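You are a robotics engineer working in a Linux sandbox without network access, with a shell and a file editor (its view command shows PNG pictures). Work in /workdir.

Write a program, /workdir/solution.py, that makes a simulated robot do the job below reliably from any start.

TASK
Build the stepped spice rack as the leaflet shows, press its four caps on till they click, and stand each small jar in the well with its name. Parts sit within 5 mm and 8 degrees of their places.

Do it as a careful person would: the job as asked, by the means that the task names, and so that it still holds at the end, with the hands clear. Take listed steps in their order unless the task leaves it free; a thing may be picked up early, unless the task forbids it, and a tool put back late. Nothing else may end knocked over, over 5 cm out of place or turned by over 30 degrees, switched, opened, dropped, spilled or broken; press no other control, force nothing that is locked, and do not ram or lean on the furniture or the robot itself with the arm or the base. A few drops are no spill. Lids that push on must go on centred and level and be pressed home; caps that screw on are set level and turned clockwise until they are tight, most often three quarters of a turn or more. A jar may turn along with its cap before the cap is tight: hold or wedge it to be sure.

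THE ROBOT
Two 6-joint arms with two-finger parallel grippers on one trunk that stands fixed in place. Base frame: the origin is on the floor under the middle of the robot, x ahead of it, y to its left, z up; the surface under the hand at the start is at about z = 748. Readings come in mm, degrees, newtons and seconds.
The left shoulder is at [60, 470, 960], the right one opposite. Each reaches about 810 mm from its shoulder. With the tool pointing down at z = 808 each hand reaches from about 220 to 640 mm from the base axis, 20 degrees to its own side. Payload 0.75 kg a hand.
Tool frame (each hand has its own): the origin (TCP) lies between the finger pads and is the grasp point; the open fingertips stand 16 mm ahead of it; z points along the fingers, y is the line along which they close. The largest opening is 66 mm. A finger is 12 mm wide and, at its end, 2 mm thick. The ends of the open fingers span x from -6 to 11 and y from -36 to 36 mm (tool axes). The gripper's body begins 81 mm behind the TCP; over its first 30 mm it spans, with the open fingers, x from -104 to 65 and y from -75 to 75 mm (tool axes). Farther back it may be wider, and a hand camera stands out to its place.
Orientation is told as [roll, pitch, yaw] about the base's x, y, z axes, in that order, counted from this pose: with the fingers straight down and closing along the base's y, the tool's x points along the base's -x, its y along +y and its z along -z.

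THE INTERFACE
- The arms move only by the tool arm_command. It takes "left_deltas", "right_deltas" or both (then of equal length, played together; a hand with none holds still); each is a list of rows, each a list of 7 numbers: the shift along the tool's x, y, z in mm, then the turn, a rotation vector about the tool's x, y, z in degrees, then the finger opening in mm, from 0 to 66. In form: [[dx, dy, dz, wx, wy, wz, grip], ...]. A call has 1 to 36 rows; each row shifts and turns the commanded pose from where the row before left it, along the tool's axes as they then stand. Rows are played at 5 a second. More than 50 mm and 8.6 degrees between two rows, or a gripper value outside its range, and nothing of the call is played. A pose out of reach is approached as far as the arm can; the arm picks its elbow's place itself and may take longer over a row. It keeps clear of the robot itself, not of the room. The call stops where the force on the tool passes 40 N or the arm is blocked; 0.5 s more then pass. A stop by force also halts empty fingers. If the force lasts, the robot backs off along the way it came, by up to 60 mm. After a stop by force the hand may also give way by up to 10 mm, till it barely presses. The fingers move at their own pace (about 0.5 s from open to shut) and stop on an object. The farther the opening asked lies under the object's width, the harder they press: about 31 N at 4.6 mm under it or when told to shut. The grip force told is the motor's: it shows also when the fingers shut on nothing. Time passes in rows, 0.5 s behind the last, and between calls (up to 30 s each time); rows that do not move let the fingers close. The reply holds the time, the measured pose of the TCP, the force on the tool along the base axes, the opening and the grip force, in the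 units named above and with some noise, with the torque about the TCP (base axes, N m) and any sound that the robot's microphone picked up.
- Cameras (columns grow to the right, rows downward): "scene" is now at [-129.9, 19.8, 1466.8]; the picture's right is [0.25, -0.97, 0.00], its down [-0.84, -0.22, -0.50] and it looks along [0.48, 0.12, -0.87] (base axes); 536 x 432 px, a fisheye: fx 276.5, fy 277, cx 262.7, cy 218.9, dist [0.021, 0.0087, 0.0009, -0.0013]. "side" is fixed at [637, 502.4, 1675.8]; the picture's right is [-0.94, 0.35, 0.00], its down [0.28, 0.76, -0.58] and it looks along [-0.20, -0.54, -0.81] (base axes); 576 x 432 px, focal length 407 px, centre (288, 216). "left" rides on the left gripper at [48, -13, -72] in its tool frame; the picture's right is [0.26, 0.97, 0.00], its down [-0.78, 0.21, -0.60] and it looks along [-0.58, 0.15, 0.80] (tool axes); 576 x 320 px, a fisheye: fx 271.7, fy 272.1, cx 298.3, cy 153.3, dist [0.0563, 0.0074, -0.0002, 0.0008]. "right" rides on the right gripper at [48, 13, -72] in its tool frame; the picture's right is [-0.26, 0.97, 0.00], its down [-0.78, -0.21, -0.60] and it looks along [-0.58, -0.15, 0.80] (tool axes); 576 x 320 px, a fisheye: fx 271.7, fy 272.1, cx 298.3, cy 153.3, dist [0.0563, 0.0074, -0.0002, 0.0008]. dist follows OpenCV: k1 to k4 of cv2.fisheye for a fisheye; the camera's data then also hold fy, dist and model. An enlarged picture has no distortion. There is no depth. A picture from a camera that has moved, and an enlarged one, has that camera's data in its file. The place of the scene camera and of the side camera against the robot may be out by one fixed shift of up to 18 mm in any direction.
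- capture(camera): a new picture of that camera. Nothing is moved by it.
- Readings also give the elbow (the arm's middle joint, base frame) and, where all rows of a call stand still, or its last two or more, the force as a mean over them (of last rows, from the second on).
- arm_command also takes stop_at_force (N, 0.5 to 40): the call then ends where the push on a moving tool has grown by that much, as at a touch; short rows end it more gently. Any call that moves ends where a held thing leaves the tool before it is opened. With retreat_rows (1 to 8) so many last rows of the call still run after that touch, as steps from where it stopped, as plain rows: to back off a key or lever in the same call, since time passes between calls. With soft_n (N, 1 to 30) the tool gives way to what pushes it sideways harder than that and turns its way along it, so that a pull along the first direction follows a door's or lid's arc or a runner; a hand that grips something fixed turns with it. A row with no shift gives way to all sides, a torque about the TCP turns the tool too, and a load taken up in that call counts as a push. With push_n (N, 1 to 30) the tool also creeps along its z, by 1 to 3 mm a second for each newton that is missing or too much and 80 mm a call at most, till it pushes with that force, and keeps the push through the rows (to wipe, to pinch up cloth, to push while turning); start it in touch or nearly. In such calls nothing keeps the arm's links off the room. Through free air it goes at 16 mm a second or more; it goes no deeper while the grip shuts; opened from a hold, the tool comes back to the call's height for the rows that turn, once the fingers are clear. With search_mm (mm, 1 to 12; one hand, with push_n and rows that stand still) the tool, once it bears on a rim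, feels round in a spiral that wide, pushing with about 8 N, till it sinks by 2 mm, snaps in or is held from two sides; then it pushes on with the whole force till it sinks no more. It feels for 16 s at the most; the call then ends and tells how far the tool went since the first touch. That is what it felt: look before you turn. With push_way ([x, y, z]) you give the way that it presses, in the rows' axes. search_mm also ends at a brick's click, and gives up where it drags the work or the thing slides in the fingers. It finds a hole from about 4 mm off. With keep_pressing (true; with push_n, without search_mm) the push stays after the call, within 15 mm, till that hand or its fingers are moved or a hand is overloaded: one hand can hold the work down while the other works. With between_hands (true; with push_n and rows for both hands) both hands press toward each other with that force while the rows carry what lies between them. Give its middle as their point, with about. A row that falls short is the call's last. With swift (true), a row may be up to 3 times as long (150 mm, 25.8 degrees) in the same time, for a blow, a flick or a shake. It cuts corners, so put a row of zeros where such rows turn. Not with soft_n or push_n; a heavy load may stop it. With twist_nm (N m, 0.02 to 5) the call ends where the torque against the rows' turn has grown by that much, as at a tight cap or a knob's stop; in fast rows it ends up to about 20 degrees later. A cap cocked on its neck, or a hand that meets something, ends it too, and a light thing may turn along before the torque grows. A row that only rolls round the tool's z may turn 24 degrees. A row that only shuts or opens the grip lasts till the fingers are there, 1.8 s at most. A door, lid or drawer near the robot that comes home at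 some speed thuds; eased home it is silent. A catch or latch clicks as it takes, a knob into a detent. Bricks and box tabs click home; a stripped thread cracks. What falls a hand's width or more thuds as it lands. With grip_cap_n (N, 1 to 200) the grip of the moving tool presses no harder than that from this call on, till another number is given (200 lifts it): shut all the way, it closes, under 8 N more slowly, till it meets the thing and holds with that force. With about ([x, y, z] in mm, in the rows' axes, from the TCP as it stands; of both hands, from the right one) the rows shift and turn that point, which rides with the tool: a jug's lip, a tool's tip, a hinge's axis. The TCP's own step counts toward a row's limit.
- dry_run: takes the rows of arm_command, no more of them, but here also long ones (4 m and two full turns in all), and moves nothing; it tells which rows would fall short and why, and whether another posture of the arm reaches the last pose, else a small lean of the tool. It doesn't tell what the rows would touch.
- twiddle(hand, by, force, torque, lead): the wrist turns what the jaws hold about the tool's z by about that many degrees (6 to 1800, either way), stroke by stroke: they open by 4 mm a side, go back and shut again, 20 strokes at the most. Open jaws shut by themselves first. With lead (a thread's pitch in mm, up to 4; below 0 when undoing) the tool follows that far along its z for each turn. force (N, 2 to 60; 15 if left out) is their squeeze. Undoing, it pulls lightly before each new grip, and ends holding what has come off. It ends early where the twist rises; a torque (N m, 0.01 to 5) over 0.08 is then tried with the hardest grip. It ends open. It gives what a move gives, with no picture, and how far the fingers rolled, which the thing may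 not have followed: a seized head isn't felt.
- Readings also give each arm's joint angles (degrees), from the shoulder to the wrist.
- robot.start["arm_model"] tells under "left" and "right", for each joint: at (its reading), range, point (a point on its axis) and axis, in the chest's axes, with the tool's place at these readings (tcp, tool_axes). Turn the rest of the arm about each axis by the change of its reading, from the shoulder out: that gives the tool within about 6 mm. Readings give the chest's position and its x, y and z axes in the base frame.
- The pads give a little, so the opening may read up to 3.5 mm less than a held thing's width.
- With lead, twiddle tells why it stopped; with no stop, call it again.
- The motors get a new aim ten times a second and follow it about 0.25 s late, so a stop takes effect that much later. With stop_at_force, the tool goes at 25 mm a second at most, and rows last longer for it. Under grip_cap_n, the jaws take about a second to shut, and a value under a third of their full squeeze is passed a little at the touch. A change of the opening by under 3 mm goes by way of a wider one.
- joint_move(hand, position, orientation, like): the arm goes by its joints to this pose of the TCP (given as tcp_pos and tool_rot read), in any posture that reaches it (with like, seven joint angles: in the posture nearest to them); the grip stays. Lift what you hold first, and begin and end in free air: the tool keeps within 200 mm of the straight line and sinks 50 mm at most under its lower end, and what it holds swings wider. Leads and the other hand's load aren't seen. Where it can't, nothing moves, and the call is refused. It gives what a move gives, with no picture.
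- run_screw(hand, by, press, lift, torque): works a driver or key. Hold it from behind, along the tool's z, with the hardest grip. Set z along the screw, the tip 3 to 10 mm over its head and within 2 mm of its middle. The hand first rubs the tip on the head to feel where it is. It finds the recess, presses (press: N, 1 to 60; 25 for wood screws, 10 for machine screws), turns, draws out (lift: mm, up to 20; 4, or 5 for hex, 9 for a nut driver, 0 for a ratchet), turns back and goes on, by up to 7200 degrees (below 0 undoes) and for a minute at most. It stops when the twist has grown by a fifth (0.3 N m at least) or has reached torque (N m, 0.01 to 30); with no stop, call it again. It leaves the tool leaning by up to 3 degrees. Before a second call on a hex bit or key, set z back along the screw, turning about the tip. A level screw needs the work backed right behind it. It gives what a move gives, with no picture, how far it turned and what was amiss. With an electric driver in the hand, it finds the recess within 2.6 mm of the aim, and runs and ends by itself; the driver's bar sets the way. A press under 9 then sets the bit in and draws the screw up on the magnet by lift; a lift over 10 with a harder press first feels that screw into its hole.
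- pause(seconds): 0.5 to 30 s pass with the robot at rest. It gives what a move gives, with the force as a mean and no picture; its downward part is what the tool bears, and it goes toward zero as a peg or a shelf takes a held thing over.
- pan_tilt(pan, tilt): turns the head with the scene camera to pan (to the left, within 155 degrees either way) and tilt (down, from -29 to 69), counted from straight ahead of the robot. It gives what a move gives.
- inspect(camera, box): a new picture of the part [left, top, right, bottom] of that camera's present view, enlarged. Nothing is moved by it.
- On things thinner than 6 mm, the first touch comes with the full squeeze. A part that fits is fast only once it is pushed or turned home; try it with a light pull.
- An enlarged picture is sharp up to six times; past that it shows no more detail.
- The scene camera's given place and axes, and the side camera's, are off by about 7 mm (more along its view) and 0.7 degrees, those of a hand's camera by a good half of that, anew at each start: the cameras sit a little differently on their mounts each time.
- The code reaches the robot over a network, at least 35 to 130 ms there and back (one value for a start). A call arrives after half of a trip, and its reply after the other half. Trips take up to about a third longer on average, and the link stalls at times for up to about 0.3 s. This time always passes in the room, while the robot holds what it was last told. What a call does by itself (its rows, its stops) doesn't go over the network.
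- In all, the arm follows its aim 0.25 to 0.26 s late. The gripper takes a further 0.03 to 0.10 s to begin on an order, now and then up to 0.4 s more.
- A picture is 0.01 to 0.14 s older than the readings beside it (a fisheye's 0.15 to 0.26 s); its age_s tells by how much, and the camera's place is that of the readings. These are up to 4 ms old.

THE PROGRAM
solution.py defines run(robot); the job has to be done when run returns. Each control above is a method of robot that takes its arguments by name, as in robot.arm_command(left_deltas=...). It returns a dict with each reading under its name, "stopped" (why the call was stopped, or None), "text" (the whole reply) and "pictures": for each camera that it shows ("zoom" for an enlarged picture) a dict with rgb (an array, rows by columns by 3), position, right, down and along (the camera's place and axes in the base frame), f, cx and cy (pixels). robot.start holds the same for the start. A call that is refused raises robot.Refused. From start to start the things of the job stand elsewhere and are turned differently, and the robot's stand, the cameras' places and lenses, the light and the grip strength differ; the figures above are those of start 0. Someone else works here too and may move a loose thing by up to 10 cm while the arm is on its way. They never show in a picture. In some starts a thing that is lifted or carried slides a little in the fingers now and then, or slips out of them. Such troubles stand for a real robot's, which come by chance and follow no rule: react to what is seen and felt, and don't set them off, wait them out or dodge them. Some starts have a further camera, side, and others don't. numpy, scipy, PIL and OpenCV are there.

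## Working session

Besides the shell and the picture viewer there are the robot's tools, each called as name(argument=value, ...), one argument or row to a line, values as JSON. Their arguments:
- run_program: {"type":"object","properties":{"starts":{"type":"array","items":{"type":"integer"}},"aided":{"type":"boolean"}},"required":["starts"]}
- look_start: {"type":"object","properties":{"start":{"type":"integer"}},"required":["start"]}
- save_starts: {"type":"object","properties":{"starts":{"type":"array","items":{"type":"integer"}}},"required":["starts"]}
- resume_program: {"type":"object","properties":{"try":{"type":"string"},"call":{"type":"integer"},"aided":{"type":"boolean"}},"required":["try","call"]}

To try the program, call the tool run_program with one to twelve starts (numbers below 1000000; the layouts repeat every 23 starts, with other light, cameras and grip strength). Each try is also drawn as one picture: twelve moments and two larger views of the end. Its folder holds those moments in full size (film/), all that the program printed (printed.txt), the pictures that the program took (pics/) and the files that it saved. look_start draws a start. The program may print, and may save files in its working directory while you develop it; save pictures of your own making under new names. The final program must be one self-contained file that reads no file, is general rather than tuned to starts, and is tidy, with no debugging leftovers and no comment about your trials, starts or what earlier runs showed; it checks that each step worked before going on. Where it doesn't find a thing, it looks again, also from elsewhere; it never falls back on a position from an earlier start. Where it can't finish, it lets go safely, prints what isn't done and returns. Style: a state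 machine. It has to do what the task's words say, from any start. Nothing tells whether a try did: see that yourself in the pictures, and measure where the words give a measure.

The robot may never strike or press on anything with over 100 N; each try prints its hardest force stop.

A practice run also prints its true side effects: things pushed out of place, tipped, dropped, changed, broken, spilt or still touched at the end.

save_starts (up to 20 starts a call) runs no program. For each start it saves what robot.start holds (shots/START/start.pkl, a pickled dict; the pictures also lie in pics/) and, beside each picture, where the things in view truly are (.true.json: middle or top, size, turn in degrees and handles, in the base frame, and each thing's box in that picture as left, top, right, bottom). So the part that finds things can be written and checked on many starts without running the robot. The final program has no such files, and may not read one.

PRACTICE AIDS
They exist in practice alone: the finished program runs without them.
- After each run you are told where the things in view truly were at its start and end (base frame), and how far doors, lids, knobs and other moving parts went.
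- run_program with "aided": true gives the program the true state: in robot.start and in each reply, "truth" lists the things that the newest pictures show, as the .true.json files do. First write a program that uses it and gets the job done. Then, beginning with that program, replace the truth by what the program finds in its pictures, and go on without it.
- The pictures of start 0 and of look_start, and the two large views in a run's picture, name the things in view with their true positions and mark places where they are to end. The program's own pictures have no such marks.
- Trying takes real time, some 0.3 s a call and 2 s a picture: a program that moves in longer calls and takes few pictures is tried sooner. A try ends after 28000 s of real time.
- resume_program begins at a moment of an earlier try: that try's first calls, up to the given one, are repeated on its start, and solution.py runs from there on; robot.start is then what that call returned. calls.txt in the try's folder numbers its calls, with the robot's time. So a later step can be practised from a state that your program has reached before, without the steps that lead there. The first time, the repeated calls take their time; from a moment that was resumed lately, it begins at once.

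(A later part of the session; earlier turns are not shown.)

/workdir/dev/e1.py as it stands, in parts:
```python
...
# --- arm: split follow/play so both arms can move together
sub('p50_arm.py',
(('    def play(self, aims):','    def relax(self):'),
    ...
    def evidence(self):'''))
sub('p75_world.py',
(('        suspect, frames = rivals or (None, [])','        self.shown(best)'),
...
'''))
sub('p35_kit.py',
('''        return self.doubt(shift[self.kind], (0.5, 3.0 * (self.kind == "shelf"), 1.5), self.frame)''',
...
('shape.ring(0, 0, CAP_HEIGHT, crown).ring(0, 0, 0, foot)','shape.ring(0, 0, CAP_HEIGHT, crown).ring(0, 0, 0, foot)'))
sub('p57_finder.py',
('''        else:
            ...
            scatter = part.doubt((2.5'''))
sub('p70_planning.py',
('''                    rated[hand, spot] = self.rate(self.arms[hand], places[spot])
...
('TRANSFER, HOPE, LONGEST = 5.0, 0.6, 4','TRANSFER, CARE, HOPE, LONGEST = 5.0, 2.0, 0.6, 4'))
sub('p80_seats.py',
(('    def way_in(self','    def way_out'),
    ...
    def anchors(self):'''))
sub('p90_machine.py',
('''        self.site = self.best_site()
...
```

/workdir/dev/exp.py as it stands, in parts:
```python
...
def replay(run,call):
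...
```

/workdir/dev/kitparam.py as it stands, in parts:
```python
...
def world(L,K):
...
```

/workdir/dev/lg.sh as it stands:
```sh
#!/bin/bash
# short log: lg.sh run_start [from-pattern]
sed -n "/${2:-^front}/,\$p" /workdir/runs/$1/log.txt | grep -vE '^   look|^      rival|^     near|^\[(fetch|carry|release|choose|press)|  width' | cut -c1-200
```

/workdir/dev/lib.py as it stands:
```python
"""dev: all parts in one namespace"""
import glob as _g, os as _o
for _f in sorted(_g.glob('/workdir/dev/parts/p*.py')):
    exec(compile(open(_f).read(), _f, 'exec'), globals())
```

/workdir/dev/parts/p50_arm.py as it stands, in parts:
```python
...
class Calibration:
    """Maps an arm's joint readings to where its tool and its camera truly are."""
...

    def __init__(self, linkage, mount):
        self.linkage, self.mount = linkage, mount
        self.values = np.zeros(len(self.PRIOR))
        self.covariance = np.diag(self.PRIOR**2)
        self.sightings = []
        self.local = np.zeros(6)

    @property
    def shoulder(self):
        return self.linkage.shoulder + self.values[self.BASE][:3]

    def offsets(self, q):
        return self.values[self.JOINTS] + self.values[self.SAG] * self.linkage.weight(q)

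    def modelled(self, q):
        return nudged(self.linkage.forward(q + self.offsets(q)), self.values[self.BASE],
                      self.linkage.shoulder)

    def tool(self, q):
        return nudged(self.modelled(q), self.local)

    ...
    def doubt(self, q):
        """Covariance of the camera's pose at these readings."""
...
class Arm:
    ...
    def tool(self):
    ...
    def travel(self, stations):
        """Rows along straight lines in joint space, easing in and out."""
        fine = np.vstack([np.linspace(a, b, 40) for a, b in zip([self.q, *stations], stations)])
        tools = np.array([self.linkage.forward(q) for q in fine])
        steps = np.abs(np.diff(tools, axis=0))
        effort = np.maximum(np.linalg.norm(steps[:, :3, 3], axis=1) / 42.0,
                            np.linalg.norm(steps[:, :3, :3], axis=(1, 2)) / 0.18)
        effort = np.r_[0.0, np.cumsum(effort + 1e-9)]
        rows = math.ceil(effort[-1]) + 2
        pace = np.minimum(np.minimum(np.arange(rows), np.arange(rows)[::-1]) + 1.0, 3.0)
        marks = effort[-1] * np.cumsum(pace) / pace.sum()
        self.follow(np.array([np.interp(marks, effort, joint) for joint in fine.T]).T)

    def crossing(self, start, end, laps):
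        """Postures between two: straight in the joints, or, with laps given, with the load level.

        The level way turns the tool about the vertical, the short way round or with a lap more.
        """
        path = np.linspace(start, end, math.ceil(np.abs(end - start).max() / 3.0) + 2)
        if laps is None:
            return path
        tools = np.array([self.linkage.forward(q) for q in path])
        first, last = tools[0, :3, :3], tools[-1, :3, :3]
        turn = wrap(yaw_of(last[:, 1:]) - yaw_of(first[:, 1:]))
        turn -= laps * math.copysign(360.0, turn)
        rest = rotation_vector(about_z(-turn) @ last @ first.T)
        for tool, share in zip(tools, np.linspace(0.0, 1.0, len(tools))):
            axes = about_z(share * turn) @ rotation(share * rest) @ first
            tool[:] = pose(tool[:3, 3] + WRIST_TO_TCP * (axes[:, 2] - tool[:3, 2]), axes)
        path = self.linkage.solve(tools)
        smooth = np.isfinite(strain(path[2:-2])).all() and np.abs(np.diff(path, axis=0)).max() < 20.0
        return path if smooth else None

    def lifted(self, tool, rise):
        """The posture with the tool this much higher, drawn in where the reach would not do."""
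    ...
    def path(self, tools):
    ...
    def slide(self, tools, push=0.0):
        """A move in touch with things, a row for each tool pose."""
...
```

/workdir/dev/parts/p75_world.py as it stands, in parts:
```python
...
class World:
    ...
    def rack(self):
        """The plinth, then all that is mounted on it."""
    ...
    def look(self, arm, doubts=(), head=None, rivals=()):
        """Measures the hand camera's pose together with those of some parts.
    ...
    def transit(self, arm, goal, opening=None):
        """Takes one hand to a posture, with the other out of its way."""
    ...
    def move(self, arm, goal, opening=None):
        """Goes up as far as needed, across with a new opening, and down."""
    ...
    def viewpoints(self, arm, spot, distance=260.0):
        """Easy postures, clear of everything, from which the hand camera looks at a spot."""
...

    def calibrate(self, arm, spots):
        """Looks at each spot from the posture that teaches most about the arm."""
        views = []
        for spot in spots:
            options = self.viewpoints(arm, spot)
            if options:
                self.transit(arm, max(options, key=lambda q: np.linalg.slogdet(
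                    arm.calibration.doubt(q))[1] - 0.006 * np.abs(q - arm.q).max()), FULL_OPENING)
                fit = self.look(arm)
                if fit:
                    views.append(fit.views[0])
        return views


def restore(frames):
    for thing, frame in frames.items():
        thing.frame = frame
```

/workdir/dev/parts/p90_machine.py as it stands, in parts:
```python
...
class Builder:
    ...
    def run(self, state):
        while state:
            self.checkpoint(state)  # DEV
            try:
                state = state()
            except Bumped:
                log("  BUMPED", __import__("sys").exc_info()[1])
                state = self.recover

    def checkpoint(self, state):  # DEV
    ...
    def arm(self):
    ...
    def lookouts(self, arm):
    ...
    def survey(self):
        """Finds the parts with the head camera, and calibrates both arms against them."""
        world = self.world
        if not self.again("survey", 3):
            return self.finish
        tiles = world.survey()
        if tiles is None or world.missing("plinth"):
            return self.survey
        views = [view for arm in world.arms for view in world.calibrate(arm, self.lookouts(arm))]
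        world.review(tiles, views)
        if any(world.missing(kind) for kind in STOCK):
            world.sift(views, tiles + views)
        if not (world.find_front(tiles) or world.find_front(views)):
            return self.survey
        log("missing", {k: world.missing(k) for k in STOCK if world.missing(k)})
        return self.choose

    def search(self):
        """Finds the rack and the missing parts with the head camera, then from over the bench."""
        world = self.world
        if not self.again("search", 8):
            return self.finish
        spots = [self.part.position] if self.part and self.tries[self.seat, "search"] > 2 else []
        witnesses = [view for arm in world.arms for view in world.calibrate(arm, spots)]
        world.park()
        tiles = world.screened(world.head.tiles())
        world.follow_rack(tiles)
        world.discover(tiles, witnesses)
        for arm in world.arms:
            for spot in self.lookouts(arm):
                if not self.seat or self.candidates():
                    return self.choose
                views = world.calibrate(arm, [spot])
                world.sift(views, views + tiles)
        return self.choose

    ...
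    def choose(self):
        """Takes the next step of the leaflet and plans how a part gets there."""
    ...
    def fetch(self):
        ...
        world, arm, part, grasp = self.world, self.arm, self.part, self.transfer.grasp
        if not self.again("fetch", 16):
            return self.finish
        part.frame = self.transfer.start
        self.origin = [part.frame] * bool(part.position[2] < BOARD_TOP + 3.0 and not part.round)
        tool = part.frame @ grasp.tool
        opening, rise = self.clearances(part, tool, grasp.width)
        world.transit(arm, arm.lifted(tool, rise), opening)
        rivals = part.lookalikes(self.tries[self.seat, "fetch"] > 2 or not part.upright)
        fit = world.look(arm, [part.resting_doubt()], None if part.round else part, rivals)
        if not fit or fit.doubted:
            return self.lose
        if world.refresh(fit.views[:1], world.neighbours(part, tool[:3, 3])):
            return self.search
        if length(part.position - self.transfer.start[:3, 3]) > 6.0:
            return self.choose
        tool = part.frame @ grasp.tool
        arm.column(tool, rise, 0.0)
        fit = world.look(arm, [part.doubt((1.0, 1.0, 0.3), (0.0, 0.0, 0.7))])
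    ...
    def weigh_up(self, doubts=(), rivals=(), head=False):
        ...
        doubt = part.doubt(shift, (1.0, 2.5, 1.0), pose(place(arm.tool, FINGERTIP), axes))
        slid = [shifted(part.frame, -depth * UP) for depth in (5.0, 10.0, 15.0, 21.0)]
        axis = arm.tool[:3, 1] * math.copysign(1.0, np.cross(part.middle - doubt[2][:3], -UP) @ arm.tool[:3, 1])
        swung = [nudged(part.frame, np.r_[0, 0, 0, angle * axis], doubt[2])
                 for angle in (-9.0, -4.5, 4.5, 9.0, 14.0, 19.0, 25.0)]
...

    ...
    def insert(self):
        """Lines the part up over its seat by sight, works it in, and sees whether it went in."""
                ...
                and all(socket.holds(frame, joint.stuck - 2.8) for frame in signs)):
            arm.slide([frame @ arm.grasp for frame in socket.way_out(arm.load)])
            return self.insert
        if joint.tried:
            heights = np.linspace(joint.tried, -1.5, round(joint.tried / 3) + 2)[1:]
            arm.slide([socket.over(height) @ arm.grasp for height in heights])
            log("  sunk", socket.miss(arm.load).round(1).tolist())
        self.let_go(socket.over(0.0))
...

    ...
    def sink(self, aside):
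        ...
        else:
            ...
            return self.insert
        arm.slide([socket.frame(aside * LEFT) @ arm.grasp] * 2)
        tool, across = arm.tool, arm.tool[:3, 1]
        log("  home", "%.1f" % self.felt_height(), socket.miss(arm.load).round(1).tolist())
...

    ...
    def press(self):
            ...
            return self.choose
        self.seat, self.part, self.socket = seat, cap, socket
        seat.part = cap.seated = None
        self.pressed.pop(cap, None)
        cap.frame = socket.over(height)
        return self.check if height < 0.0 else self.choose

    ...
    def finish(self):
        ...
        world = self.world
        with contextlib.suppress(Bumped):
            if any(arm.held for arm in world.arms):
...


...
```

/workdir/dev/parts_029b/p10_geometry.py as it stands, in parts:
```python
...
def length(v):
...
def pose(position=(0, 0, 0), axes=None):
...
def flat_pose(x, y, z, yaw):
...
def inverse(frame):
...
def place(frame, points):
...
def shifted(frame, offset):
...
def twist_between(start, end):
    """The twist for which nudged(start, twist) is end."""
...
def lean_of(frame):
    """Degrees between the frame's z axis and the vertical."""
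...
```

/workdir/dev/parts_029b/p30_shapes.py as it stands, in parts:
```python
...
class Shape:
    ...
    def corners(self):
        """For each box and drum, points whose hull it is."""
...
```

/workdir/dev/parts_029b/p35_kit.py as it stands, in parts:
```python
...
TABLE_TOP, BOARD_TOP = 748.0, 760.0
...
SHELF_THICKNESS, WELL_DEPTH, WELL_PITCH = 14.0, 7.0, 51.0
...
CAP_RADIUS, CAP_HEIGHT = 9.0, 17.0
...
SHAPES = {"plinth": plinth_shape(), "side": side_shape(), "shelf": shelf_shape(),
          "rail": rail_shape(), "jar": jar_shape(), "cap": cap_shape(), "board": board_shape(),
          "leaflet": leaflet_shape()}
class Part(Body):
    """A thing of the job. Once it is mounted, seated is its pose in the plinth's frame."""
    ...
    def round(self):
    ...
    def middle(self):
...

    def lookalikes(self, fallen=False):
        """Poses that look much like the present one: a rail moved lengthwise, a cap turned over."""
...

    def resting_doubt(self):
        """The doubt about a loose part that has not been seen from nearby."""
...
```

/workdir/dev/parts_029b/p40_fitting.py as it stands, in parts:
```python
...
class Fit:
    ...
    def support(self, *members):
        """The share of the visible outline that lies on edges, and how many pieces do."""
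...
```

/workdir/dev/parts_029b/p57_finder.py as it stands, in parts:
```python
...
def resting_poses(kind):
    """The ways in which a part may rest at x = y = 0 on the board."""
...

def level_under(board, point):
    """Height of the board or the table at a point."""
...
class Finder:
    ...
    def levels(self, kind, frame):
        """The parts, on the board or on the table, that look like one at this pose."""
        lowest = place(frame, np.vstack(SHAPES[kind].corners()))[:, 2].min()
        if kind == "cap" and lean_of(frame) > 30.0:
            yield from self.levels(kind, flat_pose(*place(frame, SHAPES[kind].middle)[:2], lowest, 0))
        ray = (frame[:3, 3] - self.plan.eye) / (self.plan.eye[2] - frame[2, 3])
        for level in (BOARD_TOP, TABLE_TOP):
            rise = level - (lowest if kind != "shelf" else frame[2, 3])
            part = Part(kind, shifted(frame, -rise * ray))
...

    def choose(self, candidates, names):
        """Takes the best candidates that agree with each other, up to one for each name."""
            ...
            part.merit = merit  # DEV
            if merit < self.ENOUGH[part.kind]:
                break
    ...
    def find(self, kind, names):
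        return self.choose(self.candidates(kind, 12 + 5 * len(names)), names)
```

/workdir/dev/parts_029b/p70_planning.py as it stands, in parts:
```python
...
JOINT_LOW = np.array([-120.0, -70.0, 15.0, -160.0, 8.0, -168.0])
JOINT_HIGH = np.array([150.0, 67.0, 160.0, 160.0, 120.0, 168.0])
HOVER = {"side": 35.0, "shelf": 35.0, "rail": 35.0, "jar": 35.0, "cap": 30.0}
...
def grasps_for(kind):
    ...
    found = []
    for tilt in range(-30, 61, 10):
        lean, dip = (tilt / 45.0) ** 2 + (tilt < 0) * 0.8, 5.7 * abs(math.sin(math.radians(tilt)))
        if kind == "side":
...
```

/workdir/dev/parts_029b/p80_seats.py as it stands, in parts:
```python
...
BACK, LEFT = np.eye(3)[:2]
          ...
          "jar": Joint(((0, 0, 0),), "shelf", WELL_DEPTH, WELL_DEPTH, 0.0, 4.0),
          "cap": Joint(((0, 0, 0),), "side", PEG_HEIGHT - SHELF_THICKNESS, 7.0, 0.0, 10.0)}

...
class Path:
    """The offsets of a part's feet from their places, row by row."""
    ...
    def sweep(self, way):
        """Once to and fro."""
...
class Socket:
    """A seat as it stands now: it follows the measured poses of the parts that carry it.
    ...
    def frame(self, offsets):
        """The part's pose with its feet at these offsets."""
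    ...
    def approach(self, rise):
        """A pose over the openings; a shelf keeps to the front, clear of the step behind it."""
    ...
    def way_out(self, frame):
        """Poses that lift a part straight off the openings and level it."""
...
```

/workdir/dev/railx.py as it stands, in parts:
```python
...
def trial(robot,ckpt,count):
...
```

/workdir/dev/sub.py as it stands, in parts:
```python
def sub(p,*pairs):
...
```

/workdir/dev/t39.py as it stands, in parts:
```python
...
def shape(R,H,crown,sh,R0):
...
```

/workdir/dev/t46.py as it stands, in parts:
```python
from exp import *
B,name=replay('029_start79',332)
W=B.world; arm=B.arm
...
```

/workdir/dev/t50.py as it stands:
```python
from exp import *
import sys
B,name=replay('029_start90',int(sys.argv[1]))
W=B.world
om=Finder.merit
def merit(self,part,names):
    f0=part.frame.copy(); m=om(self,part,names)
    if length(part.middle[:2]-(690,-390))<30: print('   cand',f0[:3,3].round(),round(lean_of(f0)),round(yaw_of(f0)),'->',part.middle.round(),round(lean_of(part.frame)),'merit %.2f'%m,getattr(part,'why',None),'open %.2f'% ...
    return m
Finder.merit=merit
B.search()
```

```bash
cd /workdir/dev; python - <<'E'
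from sub import sub
sub('p50_arm.py',
('''        fine = np.vstack([np.linspace(a, b, 40) for a, b in zip([self.q, *stations], stations)])
''','''        fine = np.vstack([self.crossing(a, b) for a, b in zip([self.q, *stations], stations)])
'''),
('def crossing(self, start, end, laps):','def crossing(self, start, end, laps=None):'))
# 3: reach
sub('p70_planning.py',
('JOINT_HIGH = np.array([150.0, 67.0,','JOINT_HIGH = np.array([150.0, 69.0,'),
('''    for tilt in range(-30, 61, 10):
        lean, dip''','''    for tilt in [*range(-30, 61, 10)] + [64] * (kind == "jar"):
        lean, dip'''))
# 4: caps
sub('p80_seats.py',
('PEG_HEIGHT - SHELF_THICKNESS, 7.0, 0.0, 10.0)','PEG_HEIGHT - SHELF_THICKNESS, 7.0, 0.0, 5.0)'))
sub('p90_machine.py',
('''        self.seat, self.part, self.socket = seat, cap, socket
        seat.part = cap.seated = None
''','''        seat.part = cap.seated = None
        self.seat, self.part, self.socket = seat, cap, Socket(seat, world.rack(), np.eye(4))
'''),
('''        slid = [shifted(part.frame, -depth * UP) for depth in (5.0, 10.0, 15.0, 21.0)]
''','''        slid = [shifted(part.frame, -depth * UP) for depth in (5.0, 10.0, 15.0, 21.0)
                if part.kind != "cap"]
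'''),
('''            arm.slide([frame @ arm.grasp for frame in socket.way_out(arm.load)])
            return self.insert
        if joint.tried:
''','''            arm.slide([frame @ arm.grasp for frame in socket.way_out(arm.load)])
            slip = twist_between(self.transfer.grasp.tool, arm.grasp)
            askew = part.kind == "cap" and not (seen and length(slip[3:]) < 7.0)
            return self.recover if askew else self.insert
        if joint.tried:
'''),
('''            except Bumped:
                log("  BUMPED", __import__("sys").exc_info()[1])
                state = self.recover
''','''            except Exception as trouble:
                log("  BUMPED", trouble if isinstance(trouble, Bumped) else __import__("traceback").format_exc())
                print("Backing off:", trouble)
                state = self.recover
'''),
('with contextlib.suppress(Bumped):','with contextlib.suppress(Exception):'),
# 5: calibration
('''for view in world.calibrate(arm, self.lookouts(arm))]
        world.review''','''for view in world.calibrate(arm, self.lookouts(arm))]
        world.review'''),
('''        witnesses = [view for arm in world.arms for view in world.calibrate(arm, spots)]
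''','''        witnesses = [fit.views[0] for arm in world.arms for fit in world.tour(arm, spots)]
'''),
('''                views = world.calibrate(arm, [spot])
''','''                views = [fit.views[0] for fit in world.tour(arm, [spot])]
'''),
# 6: rail
('''        arm.slide([socket.frame(aside * LEFT) @ arm.grasp] * 2)
''','''        path = Path(aside * LEFT).sweep(6.0 * LEFT).sweep(3.0 * LEFT)
        arm.slide([socket.frame(offsets) @ arm.grasp for offsets in path.offsets], -5.0 * UP)
        arm.slide([socket.frame(aside * LEFT) @ arm.grasp] * 2)
'''),
('''        if length(part.position - self.transfer.start[:3, 3]) > 6.0:
''','''        change = twist_between(self.transfer.start, part.frame)
        if length(change[:3]) > 6.0 or length(change[3:]) > 15.0:
'''),
('''        rivals = part.lookalikes(self.tries[self.seat, "fetch"] > 2 or not part.upright)
''','''        rivals = part.lookalikes() + other_rests(part, self.tries[self.seat, "fetch"] > 2)
'''))
sub('p75_world.py',
(('''    def calibrate(self, arm, spots):''','''def restore'''),
'''    def tour(self, arm, spots):
        """Looks at each spot from the posture that teaches most about the arm; returns the fits."""
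        fits = []
        for spot in spots:
            options = self.viewpoints(arm, spot)
            if options:
                self.transit(arm, max(options, key=lambda q: np.linalg.slogdet(
                    arm.calibration.doubt(q))[1] - 0.006 * np.abs(q - arm.q).max()), FULL_OPENING)
                fits.append(self.look(arm))
        return [fit for fit in fits if fit]

    def calibrate(self, arm, spots):
        """Calibrates an arm by a tour, and anew in another order if it fits poorly; gives the views."""
        tours = []
        for first in (0, 3, 1):
            arm.calibration = Calibration(arm.linkage, arm.calibration.mount)
            fits = self.tour(arm, np.roll(spots, -first, axis=0))
            share = np.median([fit.support()[0] for fit in fits] + [0.0] * (len(spots) - len(fits)))
            log("calibrated", arm.hand, "%.2f" % share)
            tours.append((share, arm.calibration, [fit.views[0] for fit in fits]))
            if share > 0.66:
                break
        _, arm.calibration, views = max(tours, key=lambda tour: tour[0])
        return views


'''))
sub('p35_kit.py',
(('    def lookalikes(self, fallen=False):','    def resting_doubt'),
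'''    def lookalikes(self):
        """Poses that look much like the present one: those of a rail moved lengthwise."""
        return [self.frame @ pose((0, way, 0)) for way in (-8.0, -4.0, 4.0, 8.0)
                if self.kind == "rail"]

'''))
sub('p57_finder.py',
('''def level_under(board, point):''','''def other_rests(part, upended=False):
    """The poses in which a cap would rest at the same spot; all of them look much alike."""
    if part.kind != "cap":
        return []
    rests = resting_poses("cap")
    rests += [rests[0] @ pose(CAP_HEIGHT * UP, FINGERS_DOWN)] * upended
    return [shifted(rest, (*part.middle[:2], part.lowest - BOARD_TOP)) for rest in rests]


def level_under(board, point):'''),
('''        lowest = place(frame, np.vstack(SHAPES[kind].corners()))[:, 2].min()
        if kind == "cap" and lean_of(frame) > 30.0:
            yield from self.levels(kind, flat_pose(*place(frame, SHAPES[kind].middle)[:2], lowest, 0))
''','''        found = Part(kind, frame)
        if kind == "cap" and not found.upright:
            yield from self.levels(kind, other_rests(found)[0])
'''),
('rise = level - (lowest if kind','rise = level - (found.lowest if kind'),
('''        return self.choose(self.candidates(kind, 12 + 5 * len(names)), names)''',
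'''        """The parts of a kind; if caps are lacking, dark spots are tried in every way of resting."""
        candidates = self.candidates(kind, 12 + 5 * len(names))
        found = self.choose(candidates, names)
        if kind == "cap" and len(found) < len(names):
            dark = sorted((part for part in candidates if part not in found), key=lambda part: -self.merit(part, names))[:4]
            twins = [Part(kind, frame) for part in dark for frame in other_rests(part)]
            found += self.choose(twins, names[len(found):], 0.1)
        return found'''),
('''    def choose(self, candidates, names):''','''    def choose(self, candidates, names, stricter=0.0):'''),
('if merit < self.ENOUGH[part.kind]:','if merit < self.ENOUGH[part.kind] + stricter:'))
sub('p35_kit.py',
('''    @property
    def upright(self):''','''    @property
    def lowest(self):
        return place(self.frame, np.vstack(self.shape.corners()))[:, 2].min()

    @property
    def upright(self):'''))
E
grep -n "calibrate\|lookalikes" parts/*.py *.py | grep -v '^t[0-9]' | head -20; python t46.py | head -1; python t47.py | grep -v inf | tail -12; python t50.py 251 2>&1 | tail -70
```

```text
parts/p35_kit.py:152:    def lookalikes(self):
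parts/p75_world.py:95:        """A picture of the hand camera at its calibrated pose."""
parts/p75_world.py:173:        """Corrects parts by calibrated views; forgets and returns those that have gone."""
parts/p75_world.py:339:    def calibrate(self, arm, spots):
parts/p75_world.py:346:            log("calibrated", arm.hand, "%.2f" % share)
parts/p90_machine.py:55:        """Finds the parts with the head camera, and calibrates both arms against them."""
parts/p90_machine.py:62:        views = [view for arm in world.arms for view in world.calibrate(arm, self.lookouts(arm))]
parts/p90_machine.py:249:        rivals = part.lookalikes() + other_rests(part, self.tries[self.seat, "fetch"] > 2)
parts/p90_machine.py:301:                              [*rivals, *slid, *swung, *part.lookalikes()])
mock.py:32:World.discover=discover; World.sift=discover; World.screened=lambda s,v:v; World.calibrate=lambda s,a,b:[]
recover right [ 59.  29. 119. -65.  56. 145.] [ 392. -249.  809.]
sumac [ 580. -397.  748.] 0 0
rose [ 756. -192.  749.] 0 0
curry [ 410. -267.  760.] 0 0
[-0.4 -0.7  0.7  0.4  1.  -2.3 -3.6 -7.1 -1.8  0.  -0.1  0.1] [ 56. 463. 958.]
[  1.5  -0.2  -0.2  -4.7  -1.3  -2.2 -12.9  -3.7  -4.3  -0.2  -0.3   0.3] [  47. -474.  956.]
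10.849936634064242 0.8370458027247153 [<lib.Transfer object at 0x7fbf2d26f850>]
10.462138349522757 0.8370458027247153 [<lib.Transfer object at 0x7fbf2d34d4f0>]
1 9 60 [ 24.  69.  39. -40.  20.  53.] [ 24.  65.  40. -34.  22.  47.] 7.5 [36.] [2.]
1 10 64 [ 24.  68.  43. -62.  16.  75.] [ 24.  64.  45. -53.  18.  66.] 7.8 [29.] [-5.]
2 9 60 [20. 67. 42. -5. 12. 13.] [20. 63. 43. -3. 15. 11.] 8.9 [36.] [36.]
3 9 60 [ 17.  68.  41.  43.  17. -41.] [ 17.  64.  42.  37.  19. -35.] 7.8 [36.] [36.]
3 10 64 [ 17.  67.  45.  70.  12. -67.] [ 17.  63.  46.  58.  14. -55.] 8.9 [29.] [29.]
  rack [(0.95, [1.1, -0.9, -0.1]), (0.47, [-5.6, -0.6, -0.1]), (0.87, [1.2, -0.9, -0.2])]
   cand [ 689. -387.  748.] 0 0 -> [ 688. -389.  756.] 0 merit 0.48 (0.4807692307692308, np.float64(0.0)) open 0.73 settle 0.45 1
   cand [ 682. -383.  757.] 90 -30 -> [ 688. -388.  757.] 90 merit 0.41 (0.5128205128205128, np.float64(0.46566986797970666)) open 0.74 settle 0.58 1
   cand [ 688. -389.  748.] 0 0 -> [ 688. -389.  757.] 0 merit 0.45 (0.44999999999999996, np.float64(0.0)) open 0.73 settle 0.45 1
   cand [ 681. -384.  757.] 90 -35 -> [ 688. -389.  757.] 90 merit 0.48 (0.5761904761904761, np.float64(0.45341587783304976)) open 0.74 settle 0.58 1
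   cand [ 688. -389.  748.] 0 0 -> [ 688. -389.  756.] 0 merit 0.48 (0.4807692307692308, np.float64(0.0)) open 0.73 settle 0.45 1
   cand [ 680. -389.  757.] 90 0 -> [ 688. -390.  757.] 90 merit 0.70 (0.8001923076923078, np.float64(1.399403610997515)) open 0.68 settle 0.81 1
   cand [ 681. -393.  757.] 90 30 -> [ 688. -390.  757.] 90 merit 0.67 (0.768245931283906, np.float64(1.0870228168040679)) open 0.67 settle 0.80 1
   cand [ 684. -396.  757.] 90 60 -> [ 688. -388.  757.] 90 merit 0.37 (0.46545054945054953, np.float64(0.2722734126475229)) open 0.56 settle 0.57 1
   cand [ 688. -397.  757.] 90 90 -> [ 687. -387.  757.] 90 merit 0.00 None open 0.72 settle 0.36 1
   cand [ 692. -396.  757.] 90 120 -> [ 686. -388.  757.] 90 merit 0.38 (0.4807692307692308, np.float64(0.16305447828337105)) open 0.76 settle 0.48 1
   cand [ 696. -393.  757.] 90 150 -> [ 687. -390.  757.] 90 merit 0.00 None open 0.71 settle 0.48 1
   cand [ 697. -389.  757.] 90 180 -> [ 687. -389.  757.] 90 merit 0.00 None open 0.68 settle 0.52 1
   cand [ 696. -384.  757.] 90 -150 -> [ 687. -390.  757.] 90 merit 0.41 (0.5110714285714286, np.float64(0.33793857641228864)) open 0.61 settle 0.65 1
   cand [ 692. -381.  757.] 90 -120 -> [ 688. -390.  757.] 90 merit 0.27 (0.36555900621118015, np.float64(0.07867366795039421)) open 0.57 settle 0.57 1
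   cand [ 688. -380.  757.] 90 -90 -> [ 686. -390.  757.] 90 merit 0.42 (0.5192307692307693, np.float64(0.07183890621805607)) open 0.71 settle 0.56 1
   cand [ 684. -381.  757.] 90 -60 -> [ 688. -388.  757.] 90 merit 0.45 (0.5494505494505495, np.float64(0.6278329241655995)) open 0.81 settle 0.55 1
   cand [ 681. -384.  757.] 90 -30 -> [ 688. -389.  757.] 90 merit 0.45 (0.5494505494505495, np.float64(0.7713582080949654)) open 0.72 settle 0.66 1
   cand [ 688. -389.  748.] 0 0 -> [ 688. -389.  757.] 0 merit 0.45 (0.44999999999999996, np.float64(0.0)) open 0.73 settle 0.45 1
   cand [ 679. -389.  757.] 90 0 -> [ 688. -390.  757.] 90 merit 0.71 (0.8078846153846154, np.float64(1.3881878520503639)) open 0.69 settle 0.81 1
   cand [ 680. -393.  757.] 90 30 -> [ 688. -390.  757.] 90 merit 0.67 (0.768245931283906, np.float64(1.1370154084213862)) open 0.67 settle 0.80 1
   cand [ 684. -396.  757.] 90 60 -> [ 688. -388.  757.] 90 merit 0.32 (0.4229149797570851, np.float64(0.21156229817484093)) open 0.54 settle 0.57 1
   cand [ 688. -397.  757.] 90 90 -> [ 688. -390.  757.] 90 merit 0.34 (0.4356338028169014, np.float64(0.20186125755119105)) open 0.68 settle 0.39 1
   cand [ 692. -396.  757.] 90 120 -> [ 685. -388.  757.] 90 merit 0.41 (0.5128205128205128, np.float64(0.1648932459468601)) open 0.78 settle 0.41 1
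   cand [ 695. -393.  757.] 90 150 -> [ 687. -390.  757.] 90 merit 0.00 None open 0.69 settle 0.39 1
   cand [ 696. -389.  757.] 90 180 -> [ 685. -389.  757.] 90 merit 0.29 (0.3857359307359308, np.float64(1.2814318822349808)) open 0.66 settle 0.45 1
   cand [ 695. -385.  757.] 90 -150 -> [ 686. -390.  757.] 90 merit 0.43 (0.5303896103896105, np.float64(0.33613082290008567)) open 0.61 settle 0.61 1
   cand [ 692. -381.  757.] 90 -120 -> [ 687. -390.  757.] 90 merit 0.26 (0.35686335403726716, np.float64(0.11104980821383244)) open 0.55 settle 0.57 1
   cand [ 688. -380.  757.] 90 -90 -> [ 686. -390.  757.] 90 merit 0.49 (0.591715976331361, np.float64(0.07183890621805607)) open 0.71 settle 0.56 1
   cand [ 684. -381.  757.] 90 -60 -> [ 688. -389.  757.] 90 merit 0.41 (0.5128205128205128, np.float64(0.26619278434997445)) open 0.81 settle 0.55 1
   cand [ 680. -385.  757.] 90 -30 -> [ 688. -389.  757.] 90 merit 0.56 (0.6648351648351649, np.float64(0.758966086661393)) open 0.72 settle 0.66 1
   cand [ 688. -389.  748.] 0 0 -> [ 688. -389.  756.] 0 merit 0.00 (0.4807692307692308, np.float64(0.0)) open 0.13 settle 0.48 1
   cand [ 679. -390.  757.] 90 1 -> [ 688. -390.  757.] 90 merit 0.00 (0.8001923076923078, np.float64(1.399403610997515)) open 0.00 settle 0.81 1
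   cand [ 680. -393.  757.] 90 19 -> [ 688. -390.  757.] 90 merit 0.00 (0.768245931283906, np.float64(1.0870228168040679)) open 0.00 settle 0.70 1
   cand [ 682. -395.  757.] 90 55 -> [ 687. -388.  757.] 90 merit 0.00 (0.46545054945054953, np.float64(0.2722734126475229)) open 0.12 settle 0.57 1
   cand [ 690. -396.  757.] 90 124 -> [ 685. -389.  757.] 90 merit 0.00 (0.4807692307692308, np.float64(0.16305447828337105)) open 0.07 settle 0.45 1
   cand [ 692. -384.  757.] 90 -142 -> [ 685. -390.  757.] 90 merit 0.00 (0.5110714285714286, np.float64(0.33793857641228864)) open 0.11 settle 0.61 1
   cand [ 693. -384.  757.] 90 -128 -> [ 687. -390.  757.] 90 merit 0.00 (0.36555900621118015, np.float64(0.07867366795039421)) open 0.09 settle 0.00 1
   cand [ 686. -381.  757.] 90 -96 -> [ 686. -390.  757.] 90 merit 0.00 (0.5192307692307693, np.float64(0.07183890621805607)) open 0.12 settle 0.54 1
   cand [ 684. -381.  757.] 90 -61 -> [ 688. -388.  757.] 90 merit 0.00 (0.5494505494505495, np.float64(0.6278329241655995)) open 0.22 settle 0.41 1
   cand [ 680. -385.  757.] 90 -27 -> [ 688. -389.  757.] 90 merit 0.00 (0.5494505494505495, np.float64(0.7713582080949654)) open 0.10 settle 0.58 1
   cand [ 688. -389.  748.] 0 0 -> [ 688. -389.  757.] 0 merit 0.00 (0.44999999999999996, np.float64(0.0)) open 0.13 settle 0.45 1
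   cand [ 680. -393.  757.] 90 19 -> [ 688. -390.  757.] 90 merit 0.00 (0.768245931283906, np.float64(1.1370154084213862)) open 0.00 settle 0.70 1
   cand [ 682. -395.  757.] 90 55 -> [ 687. -388.  757.] 90 merit 0.00 (0.4229149797570851, np.float64(0.21156229817484093)) open 0.12 settle 0.57 1
   cand [ 690. -399.  757.] 90 93 -> [ 689. -391.  757.] 90 merit 0.00 (0.4356338028169014, np.float64(0.20186125755119105)) open 0.01 settle 0.65 1
   cand [ 690. -395.  757.] 90 126 -> [ 685. -388.  757.] 90 merit 0.00 (0.5128205128205128, np.float64(0.1648932459468601)) open 0.09 settle 0.36 1
   cand [ 692. -390.  757.] 90 163 -> [ 684. -387.  757.] 90 merit 0.00 (0.3857359307359308, np.float64(1.2814318822349808)) open 0.11 settle 0.59 1
   cand [ 692. -384.  757.] 90 -142 -> [ 685. -390.  757.] 90 merit 0.00 (0.5303896103896105, np.float64(0.33613082290008567)) open 0.11 settle 0.61 1
   cand [ 692. -384.  757.] 90 -128 -> [ 687. -390.  757.] 90 merit 0.00 (0.35686335403726716, np.float64(0.11104980821383244)) open 0.09 settle 0.00 1
   cand [ 686. -381.  757.] 90 -96 -> [ 685. -390.  757.] 90 merit 0.00 (0.591715976331361, np.float64(0.07183890621805607)) open 0.12 settle 0.54 1
   cand [ 684. -381.  757.] 90 -62 -> [ 688. -388.  757.] 90 merit 0.00 (0.5128205128205128, np.float64(0.26619278434997445)) open 0.23 settle 0.41 1
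   cand [ 680. -385.  757.] 90 -27 -> [ 688. -389.  757.] 90 merit 0.00 (0.6648351648351649, np.float64(0.758966086661393)) open 0.10 settle 0.58 1
```

```bash
cd /workdir/dev; cat > t51.py <<'E'
from exp import *
B,name=replay('029_start79',332)
W=B.world; arm=B.arm
goal=arm.lifted(B.socket.approach(12.0)@arm.grasp,13.0)
def follow(self,path,push=0):
    print(len(path))
    for q in path[::2]:
        T=arm.calibration.tool(q); L=T@inverse(arm.grasp)
        print(q.round(),T[:3,3].round(),place(L,[(0,158,0),(0,-158,0)]).round().tolist())
Arm.follow=follow; Arm.swing=lambda s,q:None
t=time.process_time(); W.move(arm,goal); print(time.process_time()-t)
E
python t51.py; ls ../runs/029_start65/ckpt* | tr '\n' ' ' | sed 's#../runs/029_start65/##g'; grep -nE "^\[choose|STEP rail" ../runs/029_start65/log.txt | grep -B1 'STEP rail' | head -8
```

```text
   transit room 25 0
25
[ 59.  27. 119. -64.  57. 143.] [ 392. -249.  823.] [[341.0, -220.0, 802.0], [616.0, -377.0, 802.0]]
[ 59.  16. 117. -58.  62. 131.] [ 392. -249.  891.] [[341.0, -220.0, 870.0], [616.0, -376.0, 871.0]]
[ 59.   7. 112. -53.  70. 117.] [ 393. -249.  974.] [[342.0, -220.0, 952.0], [616.0, -376.0, 953.0]]
[ 59.   2. 102. -50.  80. 105.] [ 393. -248. 1056.] [[342.0, -219.0, 1034.0], [616.0, -376.0, 1035.0]]
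[ 54.   6.  95. -50.  69.  92.] [ 443. -214. 1065.] [[387.0, -196.0, 1044.0], [688.0, -293.0, 1044.0]]
[ 49.  12.  89. -47.  55.  78.] [ 497. -175. 1057.] [[438.0, -172.0, 1036.0], [753.0, -191.0, 1036.0]]
[ 44.  18.  82. -38.  42.  59.] [ 542. -143. 1045.] [[485.0, -154.0, 1024.0], [795.0, -95.0, 1024.0]]
[ 39.  23.  76. -20.  33.  31.] [ 578. -119. 1031.] [[525.0, -144.0, 1010.0], [811.0, -9.0, 1008.0]]
[34. 29. 70.  8. 31. -5.] [ 604. -105. 1014.] [[559.0, -143.0, 994.0], [801.0, 59.0, 991.0]]
[ 29.  35.  63.  32.  38. -37.] [ 619. -105.  995.] [[585.0, -153.0, 975.0], [769.0, 104.0, 973.0]]
[ 23.  41.  57.  45.  50. -58.] [ 625. -119.  975.] [[604.0, -174.0, 954.0], [719.0, 121.0, 952.0]]
[ 18.  47.  50.  50.  65. -73.] [ 623. -148.  952.] [[616.0, -207.0, 931.0], [654.0, 107.0, 930.0]]
[ 16.  50.  47.  51.  73. -80.] [ 619. -169.  940.] [[619.0, -227.0, 919.0], [618.0, 89.0, 919.0]]
   DRIFT [231.56  78.07 134.82]
5.590942586
ckpt_105.pkl ckpt_121.pkl ckpt_141.pkl ckpt_155.pkl ckpt_176.pkl ckpt_189.pkl ckpt_207.pkl ckpt_215.pkl ckpt_231.pkl ckpt_240.pkl ckpt_253.pkl ckpt_269.pkl ckpt_277.pkl ckpt_292.pkl ckpt_301.pkl ckpt_327.pkl ckpt_352.pkl ckpt_383.pkl ckpt_408.pkl ckpt_41.pkl ckpt_432.pkl ckpt_463.pkl ckpt_494.pkl ckpt_518.pkl ckpt_548.pkl ckpt_568.pkl ckpt_583.pkl ckpt_595.pkl ckpt_611.pkl ckpt_624.pkl ckpt_639.pkl ckpt_65.pkl ckpt_653.pkl ckpt_686.pkl ckpt_713.pkl ckpt_729.pkl ckpt_744.pkl ckpt_757.pkl ckpt_772.pkl ckpt_786.pkl ckpt_81.pkl ckpt_811.pkl ckpt_825.pkl ckpt_842.pkl 324:[choose call 301 t 672 cpu 325 real 2366]
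325:STEP rail cost 8.4 [('left', 630.0, 96.0)] grasp [ -0. 100.  22.] tilt 50
363:[choose call 327 t 740 cpu 350 real 2555]
364:STEP rail cost 8.0 [('left', 629.0, 96.0)] grasp [ -0. 100.  22.] tilt 50
401:[choose call 352 t 800 cpu 373 real 2719]
402:STEP rail cost 8.0 [('left', 630.0, 96.0)] grasp [ -0. 100.  22.] tilt 50
442:[choose call 383 t 867 cpu 397 real 2882]
443:STEP rail cost 8.1 [('left', 630.0, 96.0)] grasp [  -0. -100.   22.] tilt 50
```

```bash
cd /workdir; cat > solution.py <<'E'
import sys,os; sys.path.insert(0,'/workdir/dev')
os.environ['OMP_NUM_THREADS']='1'
from railx import trial
def run(robot): trial(robot,'029_start65/ckpt_301.pkl',5)
E
```

```text
(no output)
```

resume_program(
  try="029_start65",
  call=301,
  aided=true,
)

```text
start 65: the program ran to its end; ended at 1032 s after 192 calls; force stops 0; side effects: none; picture: runs/030_start65/film.png
truly, at the start (base frame, mm): spice rack plinth middle [606.0, 76.0, 770.0], turned -92.0 degrees; stepped side middle [443.0, 171.0, 822.0], turned 178.0 degrees; stepped side middle [438.0, -9.0, 822.0], turned 178.0 degrees; small salt jar middle [462.0, -410.0, 768.0], turned -2.0 degrees; small paprika jar middle [595.0, -422.0, 783.0], turned 116.0 degrees; small dill jar middle [557.0, -148.0, 795.0], turned 115.0 degrees; small turmeric jar middle [533.0, -417.0, 783.0], turned 178.0 degrees; small pepper jar middle [451.0, -285.0, 795.0], turned -142.0 degrees; light jar shelf middle [553.0, 348.0, 767.0], turned -2.0 degrees; small cinnamon jar middle [393.0, -206.0, 795.0], turned -12.0 degrees; small poppy jar middle [671.0, -381.0, 783.0], turned 146.0 degrees; small curry jar middle [534.0, -224.0, 795.0], turned 128.0 degrees; small sumac jar middle [687.0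, -235.0, 795.0], turned 2.0 degrees; small rose jar middle [372.0, -137.0, 795.0], turned -9.0 degrees; dark jar shelf middle [581.0, 502.0, 767.0], turned -171.0 degrees; notched rail middle [551.0, 281.0, 770.0], turned -2.0 degrees
truly, at the end (base frame, mm): spice rack plinth middle [574.0, 80.0, 770.0], turned -81.0 degrees; stepped side middle [552.0, 224.0, 830.0], turned -81.0 degrees; stepped side middle [595.0, -63.0, 830.0], turned -81.0 degrees; small salt jar middle [462.0, -410.0, 768.0], turned -2.0 degrees; small paprika jar middle [595.0, -422.0, 783.0], turned 116.0 degrees; small dill jar middle [557.0, -148.0, 795.0], turned 115.0 degrees; small turmeric jar middle [533.0, -417.0, 783.0], turned 178.0 degrees; small pepper jar middle [451.0, -285.0, 795.0], turned -142.0 degrees; light jar shelf middle [532.0, 74.0, 805.0], turned -81.0 degrees; small cinnamon jar middle [393.0, -206.0, 795.0], turned -12.0 degrees; small poppy jar middle [671.0, -381.0, 783.0], turned 146.0 degrees; small curry jar middle [534.0, -224.0, 795.0], turned 128.0 degrees; small sumac jar middle [687.0, -235.0, 795.0], turned 2.0 degrees; small rose jar middle [372.0, -137.0, 795.0], turned -9.0 degrees; dark jar shelf middle [595.0, 83.0, 853.0], turned -81.0 degrees; notched rail middle [636.0, 90.0, 883.0], turned -81.0 degrees
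```

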